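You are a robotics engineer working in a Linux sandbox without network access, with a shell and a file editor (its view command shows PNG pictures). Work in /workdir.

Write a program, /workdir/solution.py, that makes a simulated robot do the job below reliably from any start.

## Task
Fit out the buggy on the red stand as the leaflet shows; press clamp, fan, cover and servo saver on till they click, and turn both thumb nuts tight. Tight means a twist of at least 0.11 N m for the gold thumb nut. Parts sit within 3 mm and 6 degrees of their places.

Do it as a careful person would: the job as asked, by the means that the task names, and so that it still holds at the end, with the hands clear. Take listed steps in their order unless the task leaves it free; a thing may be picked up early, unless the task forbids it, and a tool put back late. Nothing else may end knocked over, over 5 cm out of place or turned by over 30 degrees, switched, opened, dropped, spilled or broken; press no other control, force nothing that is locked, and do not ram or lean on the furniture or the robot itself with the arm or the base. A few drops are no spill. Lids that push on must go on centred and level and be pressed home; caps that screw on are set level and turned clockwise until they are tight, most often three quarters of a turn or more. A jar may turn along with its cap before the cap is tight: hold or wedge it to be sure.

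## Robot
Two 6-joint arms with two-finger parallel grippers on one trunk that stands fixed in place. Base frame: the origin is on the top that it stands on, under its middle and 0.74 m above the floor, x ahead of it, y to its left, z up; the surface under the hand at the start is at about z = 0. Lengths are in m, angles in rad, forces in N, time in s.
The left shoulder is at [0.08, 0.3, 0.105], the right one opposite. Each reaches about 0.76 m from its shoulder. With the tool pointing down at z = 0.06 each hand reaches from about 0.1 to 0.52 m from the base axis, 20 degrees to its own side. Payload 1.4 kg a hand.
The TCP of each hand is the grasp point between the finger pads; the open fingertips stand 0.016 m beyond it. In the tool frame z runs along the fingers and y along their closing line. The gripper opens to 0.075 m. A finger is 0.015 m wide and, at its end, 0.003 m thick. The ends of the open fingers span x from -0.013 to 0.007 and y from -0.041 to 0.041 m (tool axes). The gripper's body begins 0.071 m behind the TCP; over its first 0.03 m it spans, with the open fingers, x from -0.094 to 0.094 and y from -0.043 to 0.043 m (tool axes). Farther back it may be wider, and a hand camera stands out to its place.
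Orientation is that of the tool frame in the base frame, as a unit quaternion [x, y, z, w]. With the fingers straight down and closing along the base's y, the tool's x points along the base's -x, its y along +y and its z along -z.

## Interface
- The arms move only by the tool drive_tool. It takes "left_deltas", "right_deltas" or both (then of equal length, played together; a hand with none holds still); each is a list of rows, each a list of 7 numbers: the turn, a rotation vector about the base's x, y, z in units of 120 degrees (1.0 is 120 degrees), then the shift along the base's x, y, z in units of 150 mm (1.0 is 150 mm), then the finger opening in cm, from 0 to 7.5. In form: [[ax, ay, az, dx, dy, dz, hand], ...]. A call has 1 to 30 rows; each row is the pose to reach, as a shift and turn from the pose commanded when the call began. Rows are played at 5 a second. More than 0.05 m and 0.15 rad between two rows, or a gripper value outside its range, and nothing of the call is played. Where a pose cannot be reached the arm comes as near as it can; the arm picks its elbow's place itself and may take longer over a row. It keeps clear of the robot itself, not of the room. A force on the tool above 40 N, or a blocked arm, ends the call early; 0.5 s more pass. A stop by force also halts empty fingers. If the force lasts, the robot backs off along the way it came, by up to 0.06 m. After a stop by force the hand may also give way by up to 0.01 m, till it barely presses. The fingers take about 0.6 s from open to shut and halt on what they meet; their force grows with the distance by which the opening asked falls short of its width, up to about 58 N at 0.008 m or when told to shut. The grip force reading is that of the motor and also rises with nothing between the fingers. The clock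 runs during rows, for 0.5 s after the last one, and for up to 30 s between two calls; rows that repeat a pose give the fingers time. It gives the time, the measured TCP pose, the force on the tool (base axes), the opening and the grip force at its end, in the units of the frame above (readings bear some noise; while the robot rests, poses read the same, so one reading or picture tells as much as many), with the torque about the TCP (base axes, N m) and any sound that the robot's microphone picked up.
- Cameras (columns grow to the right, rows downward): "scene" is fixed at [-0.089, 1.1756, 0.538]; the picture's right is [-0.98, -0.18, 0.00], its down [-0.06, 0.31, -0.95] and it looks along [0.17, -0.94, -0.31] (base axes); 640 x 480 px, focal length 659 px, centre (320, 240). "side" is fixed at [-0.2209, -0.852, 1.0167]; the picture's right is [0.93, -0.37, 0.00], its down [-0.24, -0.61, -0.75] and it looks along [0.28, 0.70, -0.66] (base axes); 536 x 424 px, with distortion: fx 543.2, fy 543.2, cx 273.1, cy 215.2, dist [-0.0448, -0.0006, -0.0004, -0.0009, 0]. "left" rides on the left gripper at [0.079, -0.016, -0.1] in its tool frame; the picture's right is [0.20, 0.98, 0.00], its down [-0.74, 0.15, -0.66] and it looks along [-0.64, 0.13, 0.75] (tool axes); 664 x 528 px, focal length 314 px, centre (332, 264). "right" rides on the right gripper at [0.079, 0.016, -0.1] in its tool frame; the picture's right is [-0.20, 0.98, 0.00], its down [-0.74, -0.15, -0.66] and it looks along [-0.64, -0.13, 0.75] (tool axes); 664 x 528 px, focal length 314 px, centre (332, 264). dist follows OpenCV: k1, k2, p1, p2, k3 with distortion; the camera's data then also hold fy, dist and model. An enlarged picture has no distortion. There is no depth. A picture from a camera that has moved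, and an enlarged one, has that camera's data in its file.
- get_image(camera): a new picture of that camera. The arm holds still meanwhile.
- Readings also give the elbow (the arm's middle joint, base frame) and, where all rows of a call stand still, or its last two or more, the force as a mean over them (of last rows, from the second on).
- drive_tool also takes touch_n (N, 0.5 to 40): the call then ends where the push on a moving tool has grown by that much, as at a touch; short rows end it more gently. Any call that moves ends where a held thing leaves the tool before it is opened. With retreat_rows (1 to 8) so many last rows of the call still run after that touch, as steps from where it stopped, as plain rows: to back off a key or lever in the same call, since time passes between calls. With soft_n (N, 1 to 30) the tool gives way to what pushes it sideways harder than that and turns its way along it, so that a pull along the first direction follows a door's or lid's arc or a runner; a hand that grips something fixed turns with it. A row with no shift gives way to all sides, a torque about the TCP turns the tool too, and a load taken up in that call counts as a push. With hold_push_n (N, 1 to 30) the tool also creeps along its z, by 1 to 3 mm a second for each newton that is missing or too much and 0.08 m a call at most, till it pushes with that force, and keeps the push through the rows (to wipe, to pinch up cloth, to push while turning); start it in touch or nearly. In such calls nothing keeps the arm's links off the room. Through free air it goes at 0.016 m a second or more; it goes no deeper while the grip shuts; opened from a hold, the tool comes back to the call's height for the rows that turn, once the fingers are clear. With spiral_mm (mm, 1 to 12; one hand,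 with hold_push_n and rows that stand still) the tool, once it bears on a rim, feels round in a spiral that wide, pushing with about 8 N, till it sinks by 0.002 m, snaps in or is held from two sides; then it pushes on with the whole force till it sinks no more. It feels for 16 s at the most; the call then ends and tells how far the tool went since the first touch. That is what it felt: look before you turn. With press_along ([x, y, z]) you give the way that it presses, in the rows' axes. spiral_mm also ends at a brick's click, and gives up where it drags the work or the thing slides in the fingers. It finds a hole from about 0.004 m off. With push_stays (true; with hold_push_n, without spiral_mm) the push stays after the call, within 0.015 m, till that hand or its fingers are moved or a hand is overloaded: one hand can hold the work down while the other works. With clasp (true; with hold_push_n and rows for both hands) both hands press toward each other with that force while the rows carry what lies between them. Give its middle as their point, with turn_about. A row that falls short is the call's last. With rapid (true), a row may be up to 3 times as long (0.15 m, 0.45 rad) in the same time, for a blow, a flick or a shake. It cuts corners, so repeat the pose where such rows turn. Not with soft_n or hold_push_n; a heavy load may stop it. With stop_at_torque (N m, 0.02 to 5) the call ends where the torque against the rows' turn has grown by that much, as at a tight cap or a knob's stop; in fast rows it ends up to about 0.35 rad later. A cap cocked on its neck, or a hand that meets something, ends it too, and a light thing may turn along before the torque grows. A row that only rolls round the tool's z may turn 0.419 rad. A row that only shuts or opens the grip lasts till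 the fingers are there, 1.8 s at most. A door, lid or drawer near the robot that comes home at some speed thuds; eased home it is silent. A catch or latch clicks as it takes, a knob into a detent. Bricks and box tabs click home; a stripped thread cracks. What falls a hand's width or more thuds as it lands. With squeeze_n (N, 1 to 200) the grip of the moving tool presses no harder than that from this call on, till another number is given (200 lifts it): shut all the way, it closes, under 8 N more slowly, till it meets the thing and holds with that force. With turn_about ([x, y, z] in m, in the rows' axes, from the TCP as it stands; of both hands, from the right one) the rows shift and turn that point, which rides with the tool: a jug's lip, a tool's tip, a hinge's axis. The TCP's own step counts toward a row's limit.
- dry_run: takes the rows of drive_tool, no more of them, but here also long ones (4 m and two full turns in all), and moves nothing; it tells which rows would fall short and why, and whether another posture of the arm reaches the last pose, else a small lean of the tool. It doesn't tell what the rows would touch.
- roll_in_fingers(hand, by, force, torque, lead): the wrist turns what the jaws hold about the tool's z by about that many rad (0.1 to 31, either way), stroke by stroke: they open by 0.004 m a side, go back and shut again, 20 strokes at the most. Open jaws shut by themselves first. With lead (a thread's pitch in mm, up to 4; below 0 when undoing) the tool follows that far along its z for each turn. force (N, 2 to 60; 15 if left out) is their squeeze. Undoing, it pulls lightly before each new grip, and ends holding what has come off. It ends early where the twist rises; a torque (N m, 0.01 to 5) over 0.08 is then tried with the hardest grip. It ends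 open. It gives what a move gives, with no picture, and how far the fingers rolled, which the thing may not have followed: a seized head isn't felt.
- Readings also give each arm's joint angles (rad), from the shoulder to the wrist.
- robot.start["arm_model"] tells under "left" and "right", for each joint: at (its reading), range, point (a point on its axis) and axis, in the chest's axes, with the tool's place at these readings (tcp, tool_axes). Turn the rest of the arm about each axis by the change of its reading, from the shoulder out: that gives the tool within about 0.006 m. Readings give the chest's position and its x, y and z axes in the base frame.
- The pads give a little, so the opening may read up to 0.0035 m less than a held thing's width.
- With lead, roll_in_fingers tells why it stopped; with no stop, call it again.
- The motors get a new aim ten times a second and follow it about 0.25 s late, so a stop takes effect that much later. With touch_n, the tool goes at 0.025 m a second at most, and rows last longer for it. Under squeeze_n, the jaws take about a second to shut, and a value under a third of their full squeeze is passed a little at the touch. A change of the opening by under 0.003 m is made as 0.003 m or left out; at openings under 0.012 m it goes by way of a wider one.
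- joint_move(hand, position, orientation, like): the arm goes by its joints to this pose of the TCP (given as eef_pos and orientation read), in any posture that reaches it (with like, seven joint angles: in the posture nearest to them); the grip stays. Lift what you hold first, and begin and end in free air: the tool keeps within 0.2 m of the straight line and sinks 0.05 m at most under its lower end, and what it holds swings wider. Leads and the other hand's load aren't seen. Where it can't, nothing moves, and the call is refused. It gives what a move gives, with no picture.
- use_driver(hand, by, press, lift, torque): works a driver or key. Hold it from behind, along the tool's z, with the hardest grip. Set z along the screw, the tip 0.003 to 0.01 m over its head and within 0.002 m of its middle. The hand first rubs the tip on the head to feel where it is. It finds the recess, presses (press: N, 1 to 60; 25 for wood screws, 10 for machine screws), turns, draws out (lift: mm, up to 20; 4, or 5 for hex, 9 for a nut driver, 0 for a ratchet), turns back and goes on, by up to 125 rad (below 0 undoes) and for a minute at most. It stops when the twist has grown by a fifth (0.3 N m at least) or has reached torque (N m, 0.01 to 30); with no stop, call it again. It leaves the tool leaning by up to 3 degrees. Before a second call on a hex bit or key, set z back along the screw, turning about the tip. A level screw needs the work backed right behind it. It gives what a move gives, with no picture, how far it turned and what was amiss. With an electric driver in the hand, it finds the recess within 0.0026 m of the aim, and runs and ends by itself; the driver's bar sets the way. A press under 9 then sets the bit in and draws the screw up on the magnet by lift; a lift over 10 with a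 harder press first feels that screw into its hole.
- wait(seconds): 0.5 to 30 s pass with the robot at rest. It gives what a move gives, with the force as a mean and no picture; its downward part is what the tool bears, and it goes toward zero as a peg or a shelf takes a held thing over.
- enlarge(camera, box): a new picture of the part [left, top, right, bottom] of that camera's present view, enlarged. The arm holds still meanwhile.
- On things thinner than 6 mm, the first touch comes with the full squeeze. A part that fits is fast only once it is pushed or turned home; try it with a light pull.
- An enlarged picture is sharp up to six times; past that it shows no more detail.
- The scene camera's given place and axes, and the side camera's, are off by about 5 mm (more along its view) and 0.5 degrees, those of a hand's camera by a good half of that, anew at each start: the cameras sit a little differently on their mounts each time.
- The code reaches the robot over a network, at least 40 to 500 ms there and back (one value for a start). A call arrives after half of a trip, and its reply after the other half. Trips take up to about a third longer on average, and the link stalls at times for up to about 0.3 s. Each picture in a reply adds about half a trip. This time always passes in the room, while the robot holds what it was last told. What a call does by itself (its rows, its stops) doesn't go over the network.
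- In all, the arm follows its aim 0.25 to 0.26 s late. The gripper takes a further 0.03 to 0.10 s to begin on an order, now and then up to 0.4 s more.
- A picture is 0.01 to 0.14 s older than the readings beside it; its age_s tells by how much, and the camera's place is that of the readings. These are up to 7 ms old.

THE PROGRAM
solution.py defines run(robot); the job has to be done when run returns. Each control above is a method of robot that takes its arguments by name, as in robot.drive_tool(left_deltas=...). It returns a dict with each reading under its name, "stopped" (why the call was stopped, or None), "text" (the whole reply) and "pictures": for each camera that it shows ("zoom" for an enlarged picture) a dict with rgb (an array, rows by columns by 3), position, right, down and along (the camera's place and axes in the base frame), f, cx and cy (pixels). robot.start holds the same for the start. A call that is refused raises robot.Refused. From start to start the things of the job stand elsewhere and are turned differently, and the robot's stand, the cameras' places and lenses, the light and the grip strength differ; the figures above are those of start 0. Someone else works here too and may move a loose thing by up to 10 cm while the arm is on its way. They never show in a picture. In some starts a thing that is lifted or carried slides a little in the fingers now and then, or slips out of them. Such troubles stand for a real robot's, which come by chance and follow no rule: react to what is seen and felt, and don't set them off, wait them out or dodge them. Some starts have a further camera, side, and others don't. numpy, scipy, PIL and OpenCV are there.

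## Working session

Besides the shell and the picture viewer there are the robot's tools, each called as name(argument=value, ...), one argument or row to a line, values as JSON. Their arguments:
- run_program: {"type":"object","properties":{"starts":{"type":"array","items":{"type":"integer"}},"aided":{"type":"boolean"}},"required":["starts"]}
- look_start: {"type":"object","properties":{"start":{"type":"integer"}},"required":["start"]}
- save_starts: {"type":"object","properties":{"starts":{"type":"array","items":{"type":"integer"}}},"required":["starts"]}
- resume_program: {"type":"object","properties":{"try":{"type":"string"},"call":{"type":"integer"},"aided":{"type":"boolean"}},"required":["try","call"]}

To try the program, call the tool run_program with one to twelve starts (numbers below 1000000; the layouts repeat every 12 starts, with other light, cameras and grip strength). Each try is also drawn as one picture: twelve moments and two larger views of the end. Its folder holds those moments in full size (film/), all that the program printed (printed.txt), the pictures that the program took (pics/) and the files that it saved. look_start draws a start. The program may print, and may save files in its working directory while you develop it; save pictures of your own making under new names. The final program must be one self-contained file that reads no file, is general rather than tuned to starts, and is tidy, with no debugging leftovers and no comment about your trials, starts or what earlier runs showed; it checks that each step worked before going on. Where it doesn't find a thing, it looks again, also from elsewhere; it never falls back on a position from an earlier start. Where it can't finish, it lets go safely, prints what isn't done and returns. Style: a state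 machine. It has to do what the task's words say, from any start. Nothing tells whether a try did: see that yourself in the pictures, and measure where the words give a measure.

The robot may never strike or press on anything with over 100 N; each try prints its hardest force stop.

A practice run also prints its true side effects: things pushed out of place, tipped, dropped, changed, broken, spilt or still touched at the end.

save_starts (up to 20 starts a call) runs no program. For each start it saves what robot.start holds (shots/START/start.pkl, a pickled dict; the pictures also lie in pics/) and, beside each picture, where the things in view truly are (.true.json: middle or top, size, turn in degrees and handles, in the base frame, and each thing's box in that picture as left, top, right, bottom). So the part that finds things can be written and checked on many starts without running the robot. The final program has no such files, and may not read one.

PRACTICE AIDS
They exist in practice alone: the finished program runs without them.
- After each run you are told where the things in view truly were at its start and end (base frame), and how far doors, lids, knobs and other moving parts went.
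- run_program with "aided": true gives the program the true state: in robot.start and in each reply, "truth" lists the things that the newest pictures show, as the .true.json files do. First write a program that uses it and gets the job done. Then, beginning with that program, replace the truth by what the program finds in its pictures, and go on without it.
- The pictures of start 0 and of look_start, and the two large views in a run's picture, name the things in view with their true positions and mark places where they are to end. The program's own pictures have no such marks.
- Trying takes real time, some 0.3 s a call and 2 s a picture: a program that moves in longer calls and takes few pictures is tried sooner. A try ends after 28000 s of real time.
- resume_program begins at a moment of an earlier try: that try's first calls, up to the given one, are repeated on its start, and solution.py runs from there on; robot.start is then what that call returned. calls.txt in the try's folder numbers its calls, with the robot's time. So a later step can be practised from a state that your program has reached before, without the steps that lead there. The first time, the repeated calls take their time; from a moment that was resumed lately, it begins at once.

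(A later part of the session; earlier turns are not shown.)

```bash
cd /workdir; ls; wc -l src/*; cat solution.py
```

```text
bak
dev
final.py
pics
runs
shots
solution.py
src
start0
      0 src/__pycache__
     17 src/devlog.py
     31 src/devtruth.py
      7 src/head.txt
    286 src/s10_finder.py
    282 src/s11_job.py
    184 src/s1_geometry.py
    193 src/s2_shapes.py
    233 src/s3_models.py
    352 src/s4_vision.py
    203 src/s5_planning.py
    289 src/s6_arm.py
    551 src/s7_grasps.py
    159 src/s8_sighting.py
    349 src/s9_handling.py
   3136 total
import sys;sys.path.insert(0,'/workdir/dev')
from tum import *
def run(robot): tumble(robot,many=4,limit=1500)wc: src/__pycache__: Is a directory
```

```bash
cd /workdir; cat src/s3_models.py
```

```text
from s2_shapes import *  # DEV

# ----------------------------------------------------------------------------------------------------------------------
# The buggy on its stand, in the buggy's frame: the origin lies on the table midway between the axles, y points to the
# nose and z up
# ----------------------------------------------------------------------------------------------------------------------
DECK = 43.0


def buggy_shape():
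    deck = [
        *tray('black', -36, 0, 48.2, 136.2, (DECK, 50), 2), *tray('black', 32, -17, 35.2, 35.2, (DECK, 47.5), 2),
        *tray('black', 32, 31, 37.2, 25.2, (DECK, 47.5), 2), *tray('black', 32, 76, 41.2, 21.2, (DECK, 51.6), 2),
        block('blue', (6.2, 53.6), (-85.8, -50.2), (DECK, 44.5)), block('blue', (-0.9, 0.7), (-79.7, -56.3), (DECK, 53.5)),
        block('black', (63.5, 65.8), (-43.5, 87.6), (DECK, 48)), block('black', (-65.9, -63.5), 175.2, (DECK, 48)),
    ]
    for s in (-1, 1):
        deck += [
            disc('blue', 2, 8.2, DECK, 66.5, (-36, 80 * s), 16), disc('white', 2, 5, 66.5, 78, (-36, 80 * s), 16),
            block('blue', (16.3, 43.8), (-68 + 18.6 * s, -68 + 21.8 * s), (DECK, 59.4)),
            block('blue', (55.6, 58.2), (-68 + 8.4 * s, -68 + 20.6 * s), (DECK, 69.4)),
            block('blue', (32 + 22.8 * s, 32 + 27.7 * s), (70.3, 81.7), (DECK, 67.6)),
        ]
    body = [
        prism('plate', [(a * x, b * y) for x, y in ((65.8, 89.7), (40, 98)) for a in (-1, 1) for b in (-1, 1)], 2, 40, DECK),
        *mirrored([prism('plate', [(a * x, y) for x, y in ((40, 98), (32.2, 118), (20, 149.6)) for a in (-1, 1)], 2, 40, DECK)], 1),
        block('stand', 139.6, 175, (32, 40)), *mirrored([block('stand', (66, 71), 90, (40, 48.1))]),
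        block('black', 41, (113.8, 149), (DECK, 70.2)), block('black', 43.4, (-113.4, -147), (DECK, 76)),
        block('black', 24.8, (-113.4, -95), (DECK, 78.7)), block('black', 71, (147, 167.4), (40.5, 50.5)),
        disc('white', 0, 55.3, 66, 70.3, (-101, 62.5)),
    ]
    side = [disc('black', 0, 70.4, 74.4, 99, (y, 62)) for y in (-130, 130)] + [disc('black', 2, 6, DECK, 61.6, (22, 104), 12)]
    side += [prism('blue', [(0, z), (16.7, z), (37.9, 106.2), (35.3, 111.6), (0, 101.1)], 1, y, y + 3)
             for y, z in ((131.7, 70.2), (-125.4, 76))]
    side += mirrored([prism('black', [(20, 113.2), (20, 146.8), (64.5, 140), (64.5, 120)], 2, DECK, 47.5),
                      block('black', (64.5, 74), (123.8, 136.2), (DECK, 72.5))], 1)
    rods = [rod('any', (36, y, 106), (55, y, 50), 17) for y in (141, -134)] + [rod('any', (22, 104, 55), (72, 118, 55), 3)]
    rods += [rod('any', (20, y, z), (72, y, z), 4) for y in (130, -130) for z in (58, 70)]
    rods = mirrored(rods) + [rod('any', (13, -101, 63), (66, -101, 63), 4), rod('any', (-22, 104, 55), (22, 104, 55), 4)]
    foot = [block('any', 112, 140, (0, 6)), disc('any', 2, 54, 6, 32, sides=16)]
    return Shape(deck + body + mirrored(side), rods + foot)


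BUGGY = buggy_shape()


# ----------------------------------------------------------------------------------------------------------------------
# The kit. A part's frame has the buggy's axes once the part is seated, and its origin in the underside.
# ----------------------------------------------------------------------------------------------------------------------
class Kind:
    """A sort of part.

    seats: where its origin belongs. base: the kind that it sits on. turns: how often it looks the same in a full turn.
    grips: for each way to pinch it, the heading of the closing line, the width and the spots where the fingertips may end.
    pinches: more such ways, which serve only to move it about on the table.
    entry: how far above its seat it comes level with anything that may stop it.
    rim: how far above its seat it rests where it has missed its tray, stud or cradle.
    corner: the corner of its underside, where it goes into a tray; negative where it goes over one, 0 where it is round.
    button: where it is pressed till it clicks. weight: in N.
    sides: which of its directions may point down when it has fallen over.
    drop: how far above its seat it is let go, where the fingers have no room further down.
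    """

    def __init__(self, name, shape, seats, grips, rim, entry=None, turns=1, corner=None, button=None, base=None,
                 sides=(), weight=0.2, drop=0, pinches=()):
        self.name, self.shape, self.turns, self.base, self.weight = name, shape, turns, base, weight
        self.seats = [pose(p=np.array(seat) * MM) for seat in seats]
        self.rests = np.array([np.eye(4)] + [lying_on(shape, unit(np.array(side))) for side in sides])
        self.grips, self.pinches = [[(heading * DEG, width * MM, np.array(places) * MM) for heading, width, places in ways]
                                    for ways in (grips, pinches)]
        self.rim, self.entry, self.drop = rim * MM, (entry or rim) * MM, drop * MM
        self.button, self.corner = [None if v is None else np.array(v) * MM for v in (button, corner)]
        self.alike = flat(0, 0, 0, np.arange(turns) * 2 * np.pi / turns)


def lying_on(shape, side):
    r = turn(unit(np.cross(Z, side) + 1e-9 * X) * np.arccos(-side[2]))
    return pose(r, np.r_[-r[:2] @ shape.middle, -(shape.corners @ r[2]).min()])


def spots(xs, ys, zs):
    return list(itertools.product(xs, ys, zs))


def motor_kind():
    axis = (0, 18)
    solids = [disc('silver', 0, 36, -23.4, 25, axis), disc('black', 0, 33.7, -26.4, -23.4, axis),
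              disc('silver', 0, 11.5, 25, 28.5, axis, 16), disc('gold', 0, 12, 31.2, 36.8, axis, 16)]
    shape = Shape(solids, [disc('any', 0, 3, 28.5, 31.2, axis, 8)], 0.99)
    return Kind('motor', shape, [(29, -68, 44.5)], [(90, 36, spots((0, -10, 10, -19, 20), [0], [13]))], 9, 23,
                weight=1.6, drop=2.5, sides=[-X])


def clamp_kind():
    angles = np.linspace(0, np.pi / 2, 6)
    half = [prism('red', [(r * np.cos(a), 3 + r * np.sin(a)) for r in (18.4, 21.9) for a in pair], 0, -12.9, 12.9)
            for pair in zip(angles, angles[1:])] + [block('red', 25.8, (18.4, 21.9), (0, 3))]
    fins = [block('red', 25.8, (y - 0.8, y + 0.8), (4 + np.sqrt(18.4 ** 2 - y ** 2), 33.7)) for y in range(-15, 16, 5)]
    grips = [(0, 25.8, spots([0], [0], [25])), (90, 43.8, spots((0, -5, 5), [0], (3.5, 6.5)))]
    return Kind('clamp', Shape(mirrored(half, 1) + fins), [(30, -68, 59.5)], grips, 3, 21, 2, button=(0, 0, 33.7),
                sides=[-X, X, Z, Y + 0.21 * Z, -Y + 0.21 * Z])


def controller_kind():
    grooves = [block('groove', 29, (k * 3.66 - 1.21, k * 3.66 + 1.21), (19, 19.7)) for k in range(-3, 4)]
    solids = [rounded('black', 34, 34, (0, 11.8), 0.6), block('orange', 34, 34, (11.8, 19.65)), *grooves,
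              *tray('orange', 0, 0, 29, 29, (19.65, 22.85), 1.8)]
    grips = [(0, 34, spots([0], (0, -11, 11), (9, 5))), (90, 34, spots((0, -11, 11), [0], (9, 5)))]
    return Kind('speed controller', Shape(solids, looks=0.991), [(32, -17, DECK)], grips, 4, turns=2, corner=(17, 17),
                weight=0.5, sides=[Z, X, -X, Y, -Y])


def fan_kind():
    shape = Shape([rounded('black', 28, 28, (0, 11.1), 1), disc('white', 2, 9.2, 10.8, 11.15, sides=20)], looks=0.985)
    grips = [(0, 28, spots([0], (0, -9, 9), [6]))]
    return Kind('fan', shape, [(32, -17, DECK + 19.7)], grips, 3.2, turns=4, corner=(14, 14), button=(0, 0, 11),
                base='speed controller', sides=[Z, Y, -Y])


def receiver_kind():
    shape = Shape([rounded('purple', 36, 24, (0, 16), 0.9), block('white', (-16.1, 5), 20.2, (15.5, 16.1)),
                   block('black', (7.5, 15.5), 19, (15.5, 16.1))], looks=0.992)
    grips = [(0, 36, spots([0], (0, -7, 7), (7, 5))), (90, 24, spots((0, -12, 12), [0], (7, 5)))]
    return Kind('receiver', shape, [(32, 31, DECK)], grips, 4, corner=(18, 12), sides=[Z, X, -X, Y, -Y])


def cover_kind():
    grips = [(0, 45.6, spots([0], (0, -11, 11), [7])), (90, 33.6, spots((0, -16, 16), [0], [7]))]
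    shape = Shape([rounded('clear', 45.4, 33.4, (0, 19), 1.2)])
    return Kind('cover', shape, [(32, 31, DECK)], grips, 7.5, 16, 2, (-21, -15), (0, 0, 19), sides=[Z, X, -X, Y, -Y])


def servo_kind():
    solids = [rounded('black', 39.9, 19.8, (0, 34.1), 1.1), block('band', 40, 19.9, (9.5, 21.2)),
              block('black', 54, 17.8, (26.5, 28.1)), block('white', (0, 18.2), 16.3, (34, 34.2)),
              disc('black', 2, 13.2, 34.1, 37.8, (-10.1, 0), 20), disc('gold', 2, 5.7, 37.8, 41, (-10.1, 0), 16)]
    grips = [(90, 20, spots((0, -11, 11), [0], (18, 12)))]
    return Kind('servo', Shape(solids, looks=0.993), [(32, 76, DECK)], grips, 8.6, 25, corner=(20, 10), weight=0.5,
                pinches=[(90, 20, spots((-18, 18), [0], (18, 27))), (0, 54, spots([0], (0, -6, 6), [23]))],
                sides=[Y, -Y, X - 0.28 * Z, -X - 0.28 * Z, Z + 0.27 * X])


def saver_kind():
    arm = prism('white', [(-5.2, 0), (5.2, 0), (3.1, 23.9), (-3.1, 23.9)], 2, 7.9, 11)
    shape = Shape([disc('white', 2, 15, 0, 11, sides=24), arm], [disc('any', 2, 5, 11, 17, (0, 20.5), 10)])
    grips = [(heading, 15, spots([0], [0], (3, 5))) for heading in (0, -20, 20)]
    pinches = [(heading, 15, spots([0], [0], [4])) for heading in (-38, 38)] + [(0, 7.5, spots([0], [17], [5]))]
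    pinches += [(90, 31.4, spots([0], [8.2], [4]))] + [(90 + 10 * s, 31.6, spots([1.3 * s], [8.7], [7])) for s in (-1, 1)]
    return Kind('servo saver', shape, [(22, 76, DECK + 38)], grips, 3.5, button=(0, 0, 11), base='servo', pinches=pinches,
                sides=[X + 0.18 * Y, -X + 0.18 * Y, Z - 0.24 * Y, -Y])


def pack_kind():
    section = [(s * (11.7 + 12 * np.cos(a)), 12 + 12 * np.sin(a)) for a in np.linspace(-1, 1, 9) * np.pi / 2 for s in (1, -1)]
    shape = Shape([prism('black', section, 1, -66.3, 66.3), block('label', 31, (-47.3, 36.3), (23.5, 24.1)),
                   block('white', 24.9, (-1.5, 33.8), (23.5, 24.15))])
    grips = [(0, 47, spots([0], (0, -12, 12, -24, 24), [9]))]
    return Kind('pack', shape, [(-36, 0, DECK)], grips, 7, corner=(0, 67.5), weight=3,
                pinches=[(0, 47, spots([0], (-36, 36, -47, 47, -58, 58), [9]))])


def strap_kind():
    shape = Shape([block('blue', 20, 178, (0, 2.4)), block('blue', 11.4, 43.3, (2.4, 13.1))],
                  [block('blue', 2.5, 126, (2.4, 4))] + [disc('any', 2, 8, 0, 2.45, (0, y), 12) for y in (-80, 80)])
    return Kind('strap', shape, [(-36, 0, 67)], [(0, 11.5, spots([0], (0, -13, 13), [6]))], 11, turns=2)


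def nut_kind():
    rough = [disc('any', 2, 6, 11.6, 12.05, sides=12), disc('any', 2, 12, 0, 1.8, sides=12)]
    shape = Shape([disc('gold', 2, 20, 1.8, 12, sides=24)], rough, 0.992)
    return Kind('thumb nut', shape, [(-36, -80, 70), (-36, 80, 70)], [(0, 20, spots([0], [0], (4, 6)))], 8, turns=24, drop=4.5,
                sides=[Z, Y, -Y])


MOTOR, CLAMP, CONTROLLER, FAN, RECEIVER, COVER, SERVO, SAVER, PACK, STRAP, NUT = KIT = (
    motor_kind(), clamp_kind(), controller_kind(), fan_kind(), receiver_kind(), cover_kind(), servo_kind(), saver_kind(),
    pack_kind(), strap_kind(), nut_kind())

# ----------------------------------------------------------------------------------------------------------------------
# The robot's own shape
# ----------------------------------------------------------------------------------------------------------------------
MAST = Shape([], [disc('any', 2, 104, 0, 40), disc('any', 2, 76, 40, 75), rod('any', (0, 0, 50), (-172, 0, 555), 44)])
ARM_FOOT = Shape([], [block('any', 74, 202, (0, 4)), disc('any', 2, 76, 0, 130)])
KEEP_OUT = [(Shape([], [block('any', 78, 204, (0, 65)), disc('any', 2, 76, 0, 130)]), flat(*arm_base(hand)[:2])) for hand in HANDS]
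KEEP_OUT.append((Shape([], [disc('any', 2, 102, 0, 56), disc('any', 2, 72, 56, 93), rod('any', (0, 0, 50), (-172, 0, 555), 64)]),
                 np.eye(4)))
SHOULDER = np.array([[13, 0, 0, 54]]) * MM
FINGERTIP = 0.016
FINGER_SECTIONS = ((16, -5, 6, 0, 3.1), (-10.6, -29.9, 6.3, 1.3, 7.7), (-53.4, -64.8, 6.8, 3.3, 25.2), (-60, -90, 6.9, 3.6, 25.2))


def finger_solids(gap):
    """One finger in the tool's frame; each section gives z, the span in x and the span outward from the closing plane."""
    rings = [[(x, gap / 2 + y, z) for x in (back, front) for y in (inner, outer)]
             for z, back, front, inner, outer in FINGER_SECTIONS]
    return [('hand', np.array(a + b)) for a, b in zip(rings, rings[1:])]


@functools.lru_cache(maxsize=40)
def hand_shape(gap):
    """The gripper as its camera sees it, with the fingers `gap` mm apart."""
    body = [block('any', (-94, 9), gap + 50, (-71, -60.1)), block('any', (-94, 9), 90, (-95, -71))]
    return Shape(mirrored(finger_solids(gap), 1), body)


def beads(start, end, radius):
    """Spheres (x, y, z, radius) along a line, from mm to m."""
    count = int(norm(np.subtract(end, start)) / radius) + 2
    return np.c_[np.linspace(start, end, count), np.full(count, radius)] * MM


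def finger_points():
    finger = Shape(finger_solids(0) + [block('hand', (-94, 9), (0, 25), (-71, -60))])
    fine, coarse = finger.surface(3 * MM)[0], finger.surface(9 * MM)[0]
    points = np.vstack([fine[fine[:, 2] > -0.004], coarse[coarse[:, 2] <= -0.004], finger.corners])
    return points[np.unique(np.rint(points / (2 * MM)), axis=0, return_index=True)[1]]


FINGER_POINTS = finger_points()
FINGER_EDGES = np.vstack([np.linspace(*np.split(corners, 2), 3).reshape(-1, 3) for _, corners in finger_solids(0)]) * MM
LINK_SPHERES = (
    (1, beads((0, 0, 40), (0, 0, 264), 38)),
    (2, np.vstack([beads((0, 0, 0), (-55, 0, 30), 46), beads((-60, 0, 60), (-60, 0, 245), 37)])),
    (3, np.vstack([beads((0, 0, 0), (0, 0, 74), 42), beads((-40, 0, 74), (-62, 0, 74), 42)])),
    (5, beads((0, 0, 20), (0, 0, 62), 32)),
)


@functools.cache
def palm_spheres(hand):
    rows = [beads((-82, y, -84), (-3, y, -84), 15) for y in (-32, -11, 11, 32)]
    y = -16 * SIDE[hand]
    return np.vstack(rows + [beads((-15, y, -124), (66, y, -116), 11), beads((82, y, -106), (86, y, -108), 19)])
```

```bash
cd /workdir; cat src/s10_finder.py
```

```text
from s9_handling import *  # DEV
from devtruth import judge  # DEV

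# ----------------------------------------------------------------------------------------------------------------------
# The table: how high unknown things may stand on it
# ----------------------------------------------------------------------------------------------------------------------
CELL = 0.008


class Table:
    def __init__(self, base):
        """Till the table is seen, all ahead of the arms' feet counts as piled up, and more so towards the back."""
        grid = np.stack(np.meshgrid(np.arange(-0.16, 0.8, CELL), np.arange(-0.85, 0.9, CELL), 0, indexing='ij'), -1)[:, :, 0]
        ahead = grid[..., 0]
        self.base, self.corner, self.cells = base, grid[0, 0], apply(base, grid)
        self.heights = np.where(ahead > 0.14, np.clip(0.12 + 2.2 * (ahead - 0.47), 0.12, 0.5), 0)
        self.bare, self.beyond = np.zeros((2,) + ahead.shape, bool)
        reach = np.min([norm((grid - arm_base(hand))[..., :2]) for hand in HANDS], 0)
        self.within_reach = self.cells[(ahead > -0.05) & (reach < 0.62)]

    def clutter(self):
        solid = np.where(self.heights < 0.025, ndimage.grey_opening(self.heights, (3, 3)), self.heights)
        return Relief(self.corner, CELL, solid), self.base

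    def lower(self, cells, heights):
        self.heights[cells] = np.minimum(self.heights[cells], heights)
        vars(self).pop('clutter', None)

    def carve(self, record):
        """Nothing stands where the line of sight to bare wood passes."""
        wood = cv2.erode(np.uint8(record.colours & colour_bit('wood') > 0), np.ones((5, 5)))
        _, labels, sizes, _ = cv2.connectedComponentsWithStats(wood)
        wood = (sizes[labels, cv2.CC_STAT_AREA] > 1200) & (labels > 0)
        seen, up = np.float32(apply(inv(record.camera), self.cells)), np.float32(record.camera[2, :3])
        self.bare |= record.pick(wood, record.project(seen), False)
        cells, levels = self.heights > 0, np.arange(0, record.camera[2, 3], CELL, dtype=np.float32)
        free = record.pick(wood, record.project(seen[cells, None] + levels[:, None] * up), False)
        self.lower(cells, np.where(free, levels, np.inf).min(1))

    def trim(self):
        """Nothing stands beyond the table's edges."""
        patches = ndimage.label(self.bare)[0]
        top = patches == np.bincount(patches[self.bare]).argmax()
        ends = [np.nonzero(top.sum(axis) > 5)[0][[0, -1]] for axis in (1, 0)]
        self.beyond[:] = True
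        self.beyond[tuple(slice(first + 2, last - 1) for first, last in ends)] = False
        self.lower(self.beyond, 0)

    def lean_back(self):
        """The wall that seems to stand behind the buggy is the leaflet's easel, which leans back by 30 degrees."""
        deep = ndimage.binary_opening(self.heights > 0.1, np.ones((10, 1)))
        fronts, columns = deep.argmax(0), np.arange(deep.shape[1])
        middle = (np.abs(self.cells[fronts, columns, 1]) < 0.13) & deep.any(0)
        if middle.sum() > 20:
            line = np.polyval(stats.siegelslopes(fronts[middle], columns[middle]), columns)
            runs = ndimage.label(ndimage.binary_closing(deep.any(0) & (fronts > line - 2.5), np.ones(8)))[0]
            depth = (np.arange(len(deep))[:, None] - line) * CELL
            easel = (runs == np.median(runs[middle])) & (runs > 0) & (depth > -2 * CELL)
            self.lower(easel, np.clip(0.02 + 1.8 * depth[easel], 0.015, 0.3))

    def is_off(self, points):
        """Whether points lie beyond the table's edges."""
        index = (apply(inv(self.base), points) - self.corner)[..., :2] / CELL
        return ndimage.map_coordinates(np.uint8(self.beyond), np.moveaxis(index, -1, 0), order=0, mode='nearest') > 0

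    def backdrop(self, record):
        """Marks what shows beyond the table's edges, where no wood can be seen round a part."""
        pixels = np.stack(np.meshgrid(*[np.arange(0, size, 4) + 1.5 for size in record.size]), -1)
        rays = record.rays(pixels) @ record.camera[:3, :3].T
        off = self.is_off(record.camera[:3, 3] + rays * record.camera[2, 3] / np.maximum(-rays[..., 2:], 0.01))
        off = cv2.resize(np.uint8(off), record.size.tolist(), interpolation=cv2.INTER_NEAREST)
        record.colours = record.colours | off * (record.colours > 0) * np.int32(colour_bit('backdrop'))

    def account_for(self, shape, where, margin):
        """A known thing is no clutter."""
        local = apply(inv(where), self.cells + Z * apply(where, shape.middle)[2])
        cells = norm(np.maximum(np.maximum(shape.low - local, local - shape.high), 0)) < margin
        self.bare |= cells
        self.lower(cells, 0)

    def openness(self, points):
        """How far the bare table reaches round some points."""
        index = (apply(inv(self.base), points) - self.corner)[:, :2].T / CELL
        return ndimage.map_coordinates(ndimage.distance_transform_edt(ndimage.binary_closing(self.bare)), index, order=1) * CELL


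# ----------------------------------------------------------------------------------------------------------------------
# Finding the buggy and the parts
# ----------------------------------------------------------------------------------------------------------------------
SMALL_LENS = Lens(LENS[2] / 3, LENS[:2] / 3, np.int32(LENS[:2] / 1.5))
KIT_RANGE, PROOF = 0.46, 0.38


@functools.cache
def buggy_marks():
    """Points of each of the buggy's telling colours that show from above."""
    points, normals, colours = BUGGY.surface(10 * MM)
    eye, random = 10 * Z, np.random.default_rng(0)
    shown = (normals[:, 2] > 0.7) & (BUGGY.cast(eye, unit(points - eye).T)[0] * (norm(points - eye) - 0.001) < 1)
    return {name: np.float32(random.choice(points[shown & (colours == COLOUR_NAMES.index(name))], 30))
            for name in ('blue', 'stand', 'black', 'plate')}


def buggy_guess(record, cells, random):
    """The pose on the table at which a picture shows all the buggy's colours best, after its score."""
    gaps = {name: cv2.distanceTransform(np.uint8(record.colours & colour_bit(name) == 0), cv2.DIST_L2, 3).clip(0, 999)
            for name in buggy_marks()}
    places = np.c_[random.choice(cells, 40000)[:, :2], random.uniform(0, 2 * np.pi, 40000)]
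    for leeway in (0.05, 0.035, 0.02, 0.012, 0.012):
        local, scores = np.float32(inv(record.camera) @ flat(places[:, 0], places[:, 1], 0, places[:, 2])), 1
        for name, marks in buggy_marks().items():
            nearness = np.where(record.colours > 0, np.exp(-(gaps[name] / (leeway * record.f)) ** 2), 0.3)
            scores = scores * record.pick(nearness, record.project(apply(local, marks)), 0.3).mean(1)
        best = places[np.argsort(-scores)[:150]]
        places = (best[:, None] + random.normal(size=(150, 40, 3)) * leeway * np.array([0.25, 0.25, 2.5])).reshape(-1, 3)
    return scores.max(), flat(*best[0, :2], 0, best[0, 2])


def find_buggy(bench):
    """Looks down on one stretch of the table after another; gives an arm that has seen the buggy, and the buggy's pose."""
    for (ahead, aside), arm in itertools.product(((0.3, 0.15), (0.3, 0.35), (0.3, 0), (0.42, 0.2), (0.2, 0.5)), bench.arms.values()):
        target = np.array([ahead, aside * SIDE[arm.hand], 0])
        patch = bench.table.within_reach[norm(bench.table.within_reach - target) < 0.2][::7]
        _, able, q = best_view(bench, [arm], patch, np.ones(len(patch)), [0.34, 0.38], [60, 70, 80], 0.05)
        if able:
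            bench.travel(arm, q, OPEN)
            sight = arm.look()
            record = Record(sight.views[0], sight.camera, bench.screens(sight.camera, sight.views[0], arm, sight.q))
            score, where = buggy_guess(record, bench.table.within_reach, bench.random)
            note('buggy guess', arm.hand, score, where[:2, 3] * 1000, yaw_of(where) / DEG)  # DEV
            if score > 0.14:
                return arm, where
    raise Trouble('the buggy is not to be seen')


def under_buggy(points):
    return (np.abs(points[..., :2]) < BUGGY.high[:2] + 0.02).all(-1)


@functools.cache
def patterns(kind, fallen):
    """One pattern for each way that a part can lie. Unless it has fallen it is upright; only the clamp may also be on its end."""
    rests = kind.rests if fallen else kind.rests[:1 + (kind is CLAMP)]
    return [Pattern(kind.shape, rest, kind.turns) for k, rest in enumerate(rests)
            if not ((rest @ kind.alike)[:, 2, :3] @ rests[:k, 2, :3].T > 0.99).any()]


def clearness(camera, lens, screened, points):
    """How well points show in a picture, from 0 to 1."""
    seen = apply(inv(camera), points)
    steepness = (camera[2, 3] - points[:, 2]) / norm(seen)
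    return (1 - lens.pick(screened, lens.project(seen), 1)) * np.clip(2.4 - 4 * norm(seen), 0, 1) * (0.6 + 0.4 * steepness)


def best_view(bench, arms, points, worth, distances, elevations, margin=0.03):
    """The arm and the posture from which the most of some points show, and the worth of those that do."""
    targets, choices = bench.random.choice(points, 200, p=worth / worth.sum()), [(0, 0, None, None)]
    for arm in arms:
        for q in free_views(bench, arm, targets, distances, elevations, margin, 60):
            camera = arm.tool(q) @ arm.mount
            gain = worth @ clearness(camera, SMALL_LENS, bench.screens(camera, SMALL_LENS, arm, q), points)
            choices.append((gain / (4 + joint_span(q - arm.q)), gain, arm, q))
    return max(choices, key=lambda choice: choice[0])[1:]


class Finder:
    """Looks over the table for the parts that are not accounted for."""

    def __init__(self, bench):
        self.bench, cells = bench, bench.table.within_reach
        self.cells = cells[(norm(cells) < KIT_RANGE) & (BUGGY.distance(cells.T) > 0.005)]
        self.fallen = set()
        self.forget()

    def patterns(self, kind):
        return patterns(kind, kind in self.fallen)

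    def forget(self, near=None):
        """Begins anew, as things have moved; they are looked for first near a given point."""
        self.records, self.inspected, self.looks = [], [], np.zeros(len(self.cells))
        self.interest = np.ones(len(self.cells)) if near is None else 0.3 + 8 * np.exp(-(norm(self.cells - near * (1, 1, 0)) / 0.12) ** 2)

    def missing(self):
        return [kind for kind in KIT if sum(part.kind is kind for part in self.bench.parts) < len(kind.seats)]

    def record(self, sight, view):
        screened = self.bench.screens(sight.camera, view, sight.arm, sight.q)
        record = Record(view, sight.camera, cv2.dilate(screened, np.ones((5, 5))))
        self.bench.table.backdrop(record)
        return record

    def trim(self):
        self.bench.table.trim()
        self.bench.table.lean_back()
        on_table = ~self.bench.table.is_off(self.cells)
        self.cells, self.looks, self.interest = self.cells[on_table], self.looks[on_table], self.interest[on_table]
        for record in self.records:
            self.bench.table.backdrop(record)

    def keep(self, sight):
        record = self.record(sight, sight.views[0])
        self.records.append(record)
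        self.looks += clearness(record.camera, record, np.uint8(record.colours == 0), self.cells + Z * 0.006)
        self.bench.table.carve(record)

    def visit(self, arm, q, detail=None):
        self.bench.travel(arm, q, OPEN)
        sight = arm.look([None] if detail is None else [None, zoom_on(arm, detail)])
        fit_buggy(self.bench, sight)
        self.keep(sight)
        return sight

    def explore(self, least, enough=1.8):
        """Takes the view that shows the most of what has been seen the least; tells whether there was one worth taking."""
        worth = self.interest * np.maximum(1 - self.looks / enough, 0) ** 2
        worth *= np.where(under_buggy(self.cells), 5, 1)
        if not worth.any():
            return False
        gain, arm, q = best_view(self.bench, self.bench.arms.values(), self.cells[worth > 0] + Z * 0.006, worth[worth > 0],
                                 [0.2, 0.26, 0.33, 0.42], [15, 22, 30, 45, 60, 75, 88])
        note('explore', gain, worth.sum())  # DEV
        if gain > least:
            self.visit(arm, q)
        return gain > least

    def has_room(self, kind, where):
        """Whether a part could lie there, for all that is known."""
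        things, middle = self.bench.fixtures() + [part.thing for part in self.bench.parts], apply(where, kind.shape.middle)
        return (distance_to(things, apply(where, skin(kind)[::3])).min() > -0.004
                and all(norm((part.middle - middle) * (1, 1, 0.5)) > 0.014 for part in self.bench.parts))

    def guesses(self):
        """Where the missing parts seem to lie, the clearest first: score, kind and pose."""
        taken = [part.thing for part in self.bench.parts] + self.bench.fixtures()
        cells = self.cells[distance_to(taken, self.cells + Z * 0.004) > 0.003]
        found = [(score, kind, where) for kind in self.missing() for pattern in self.patterns(kind)
                 for score, where in pattern.best(pattern.likely(cells, self.records), self.records, 5)]
        return sorted(found, key=lambda guess: -guess[0])

    def follow_up(self, least, tries, proof):
        """Has a close look at each guess that is clear enough, unless that spot has had its tries."""
        before = list(self.inspected)
        for score, kind, where in self.guesses():
            middle = apply(where, kind.shape.middle)
            had, fresh = [sum(norm(middle - spot) < 0.015 for spot in spots) for spots in (before, self.inspected[len(before):])]
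            if score > least and kind in self.missing() and had < tries and not fresh and self.has_room(kind, where):
                self.inspected.append(middle)
                note('guess', kind.name, score, middle[:2] * 1000)  # DEV
                self.inspect(kind, where, proof)

    def inspect(self, kind, where, proof=PROOF):
        """Looks closely at a spot where a part may lie, and adds what lies there to the bench if that is clear enough.

        Less than the full proof will do only under the buggy, where a part never shows as a whole.
        """
        points = apply(where, skin(kind))[::5]
        distances = np.array([0.15, 0.19, 0.24]) + kind.shape.radius / 2
        _, arm, q = best_view(self.bench, self.bench.arms.values(), points, np.ones(len(points)), distances, [15, 25, 35, 50, 65])
        if arm:
            score, part = self.identify(self.visit(arm, q, corners_round(kind, where, 0.025)), Part(kind, where))
            note('identified', score, part and part.kind.name)  # DEV
            if part and score > (proof if under_buggy(part.middle) else PROOF):
                self.bench.parts.append(part)
                self.bench.table.account_for(*part.thing, 0.012 + 0.5 * part.kind.shape.high[2])

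    def identify(self, sight, guess):
        """The missing part that a close view shows best near a guess, after its score."""
        records = [self.record(sight, sight.views[-1])]
        fallen = guess.kind in self.fallen
        near = self.cells[norm(self.cells - guess.middle * (1, 1, 0)) < 0.012 + guess.kind.shape.radius / 6 + 0.02 * fallen]
        found = sorted([(score, kind, where) for kind in self.missing() for pattern in self.patterns(kind)
                        for score, where in pattern.best(near, records, 1) if self.has_room(kind, where)], key=lambda f: -f[0])
        found = [f for f in found[:14 if fallen else 6] if f[0] > max(0.2, 0.7 * found[0][0])]
        pattern = max(self.patterns(guess.kind), key=lambda pattern: pattern.rest[2, :3] @ guess.where[2, :3])
        place = np.r_[guess.middle[:2], yaw_of(guess.where @ inv(pattern.rest))]
        best = 0, None
        for score, kind, where in found + [(pattern.scores(place[None], records)[0], guess.kind, guess.where)]:
            part = Part(kind, where)
            if np.sqrt(score) > best[0]:
                fit = fit_part(self.bench, sight, part, [0.004, 0.004, 0.001, 0.006, 0.006, 0.15], 0.015)
                part.where = resting(kind, sight.camera @ fit.where)
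                judge(part, score, fit)  # DEV
                proof = np.sqrt(score) * fit.score * min(1, fit.points / 60) * (0.92 if fallen and where[2, 2] < 0.9 else 1)
                best = max(best, (proof, part), key=lambda choice: choice[0])
        return best
```

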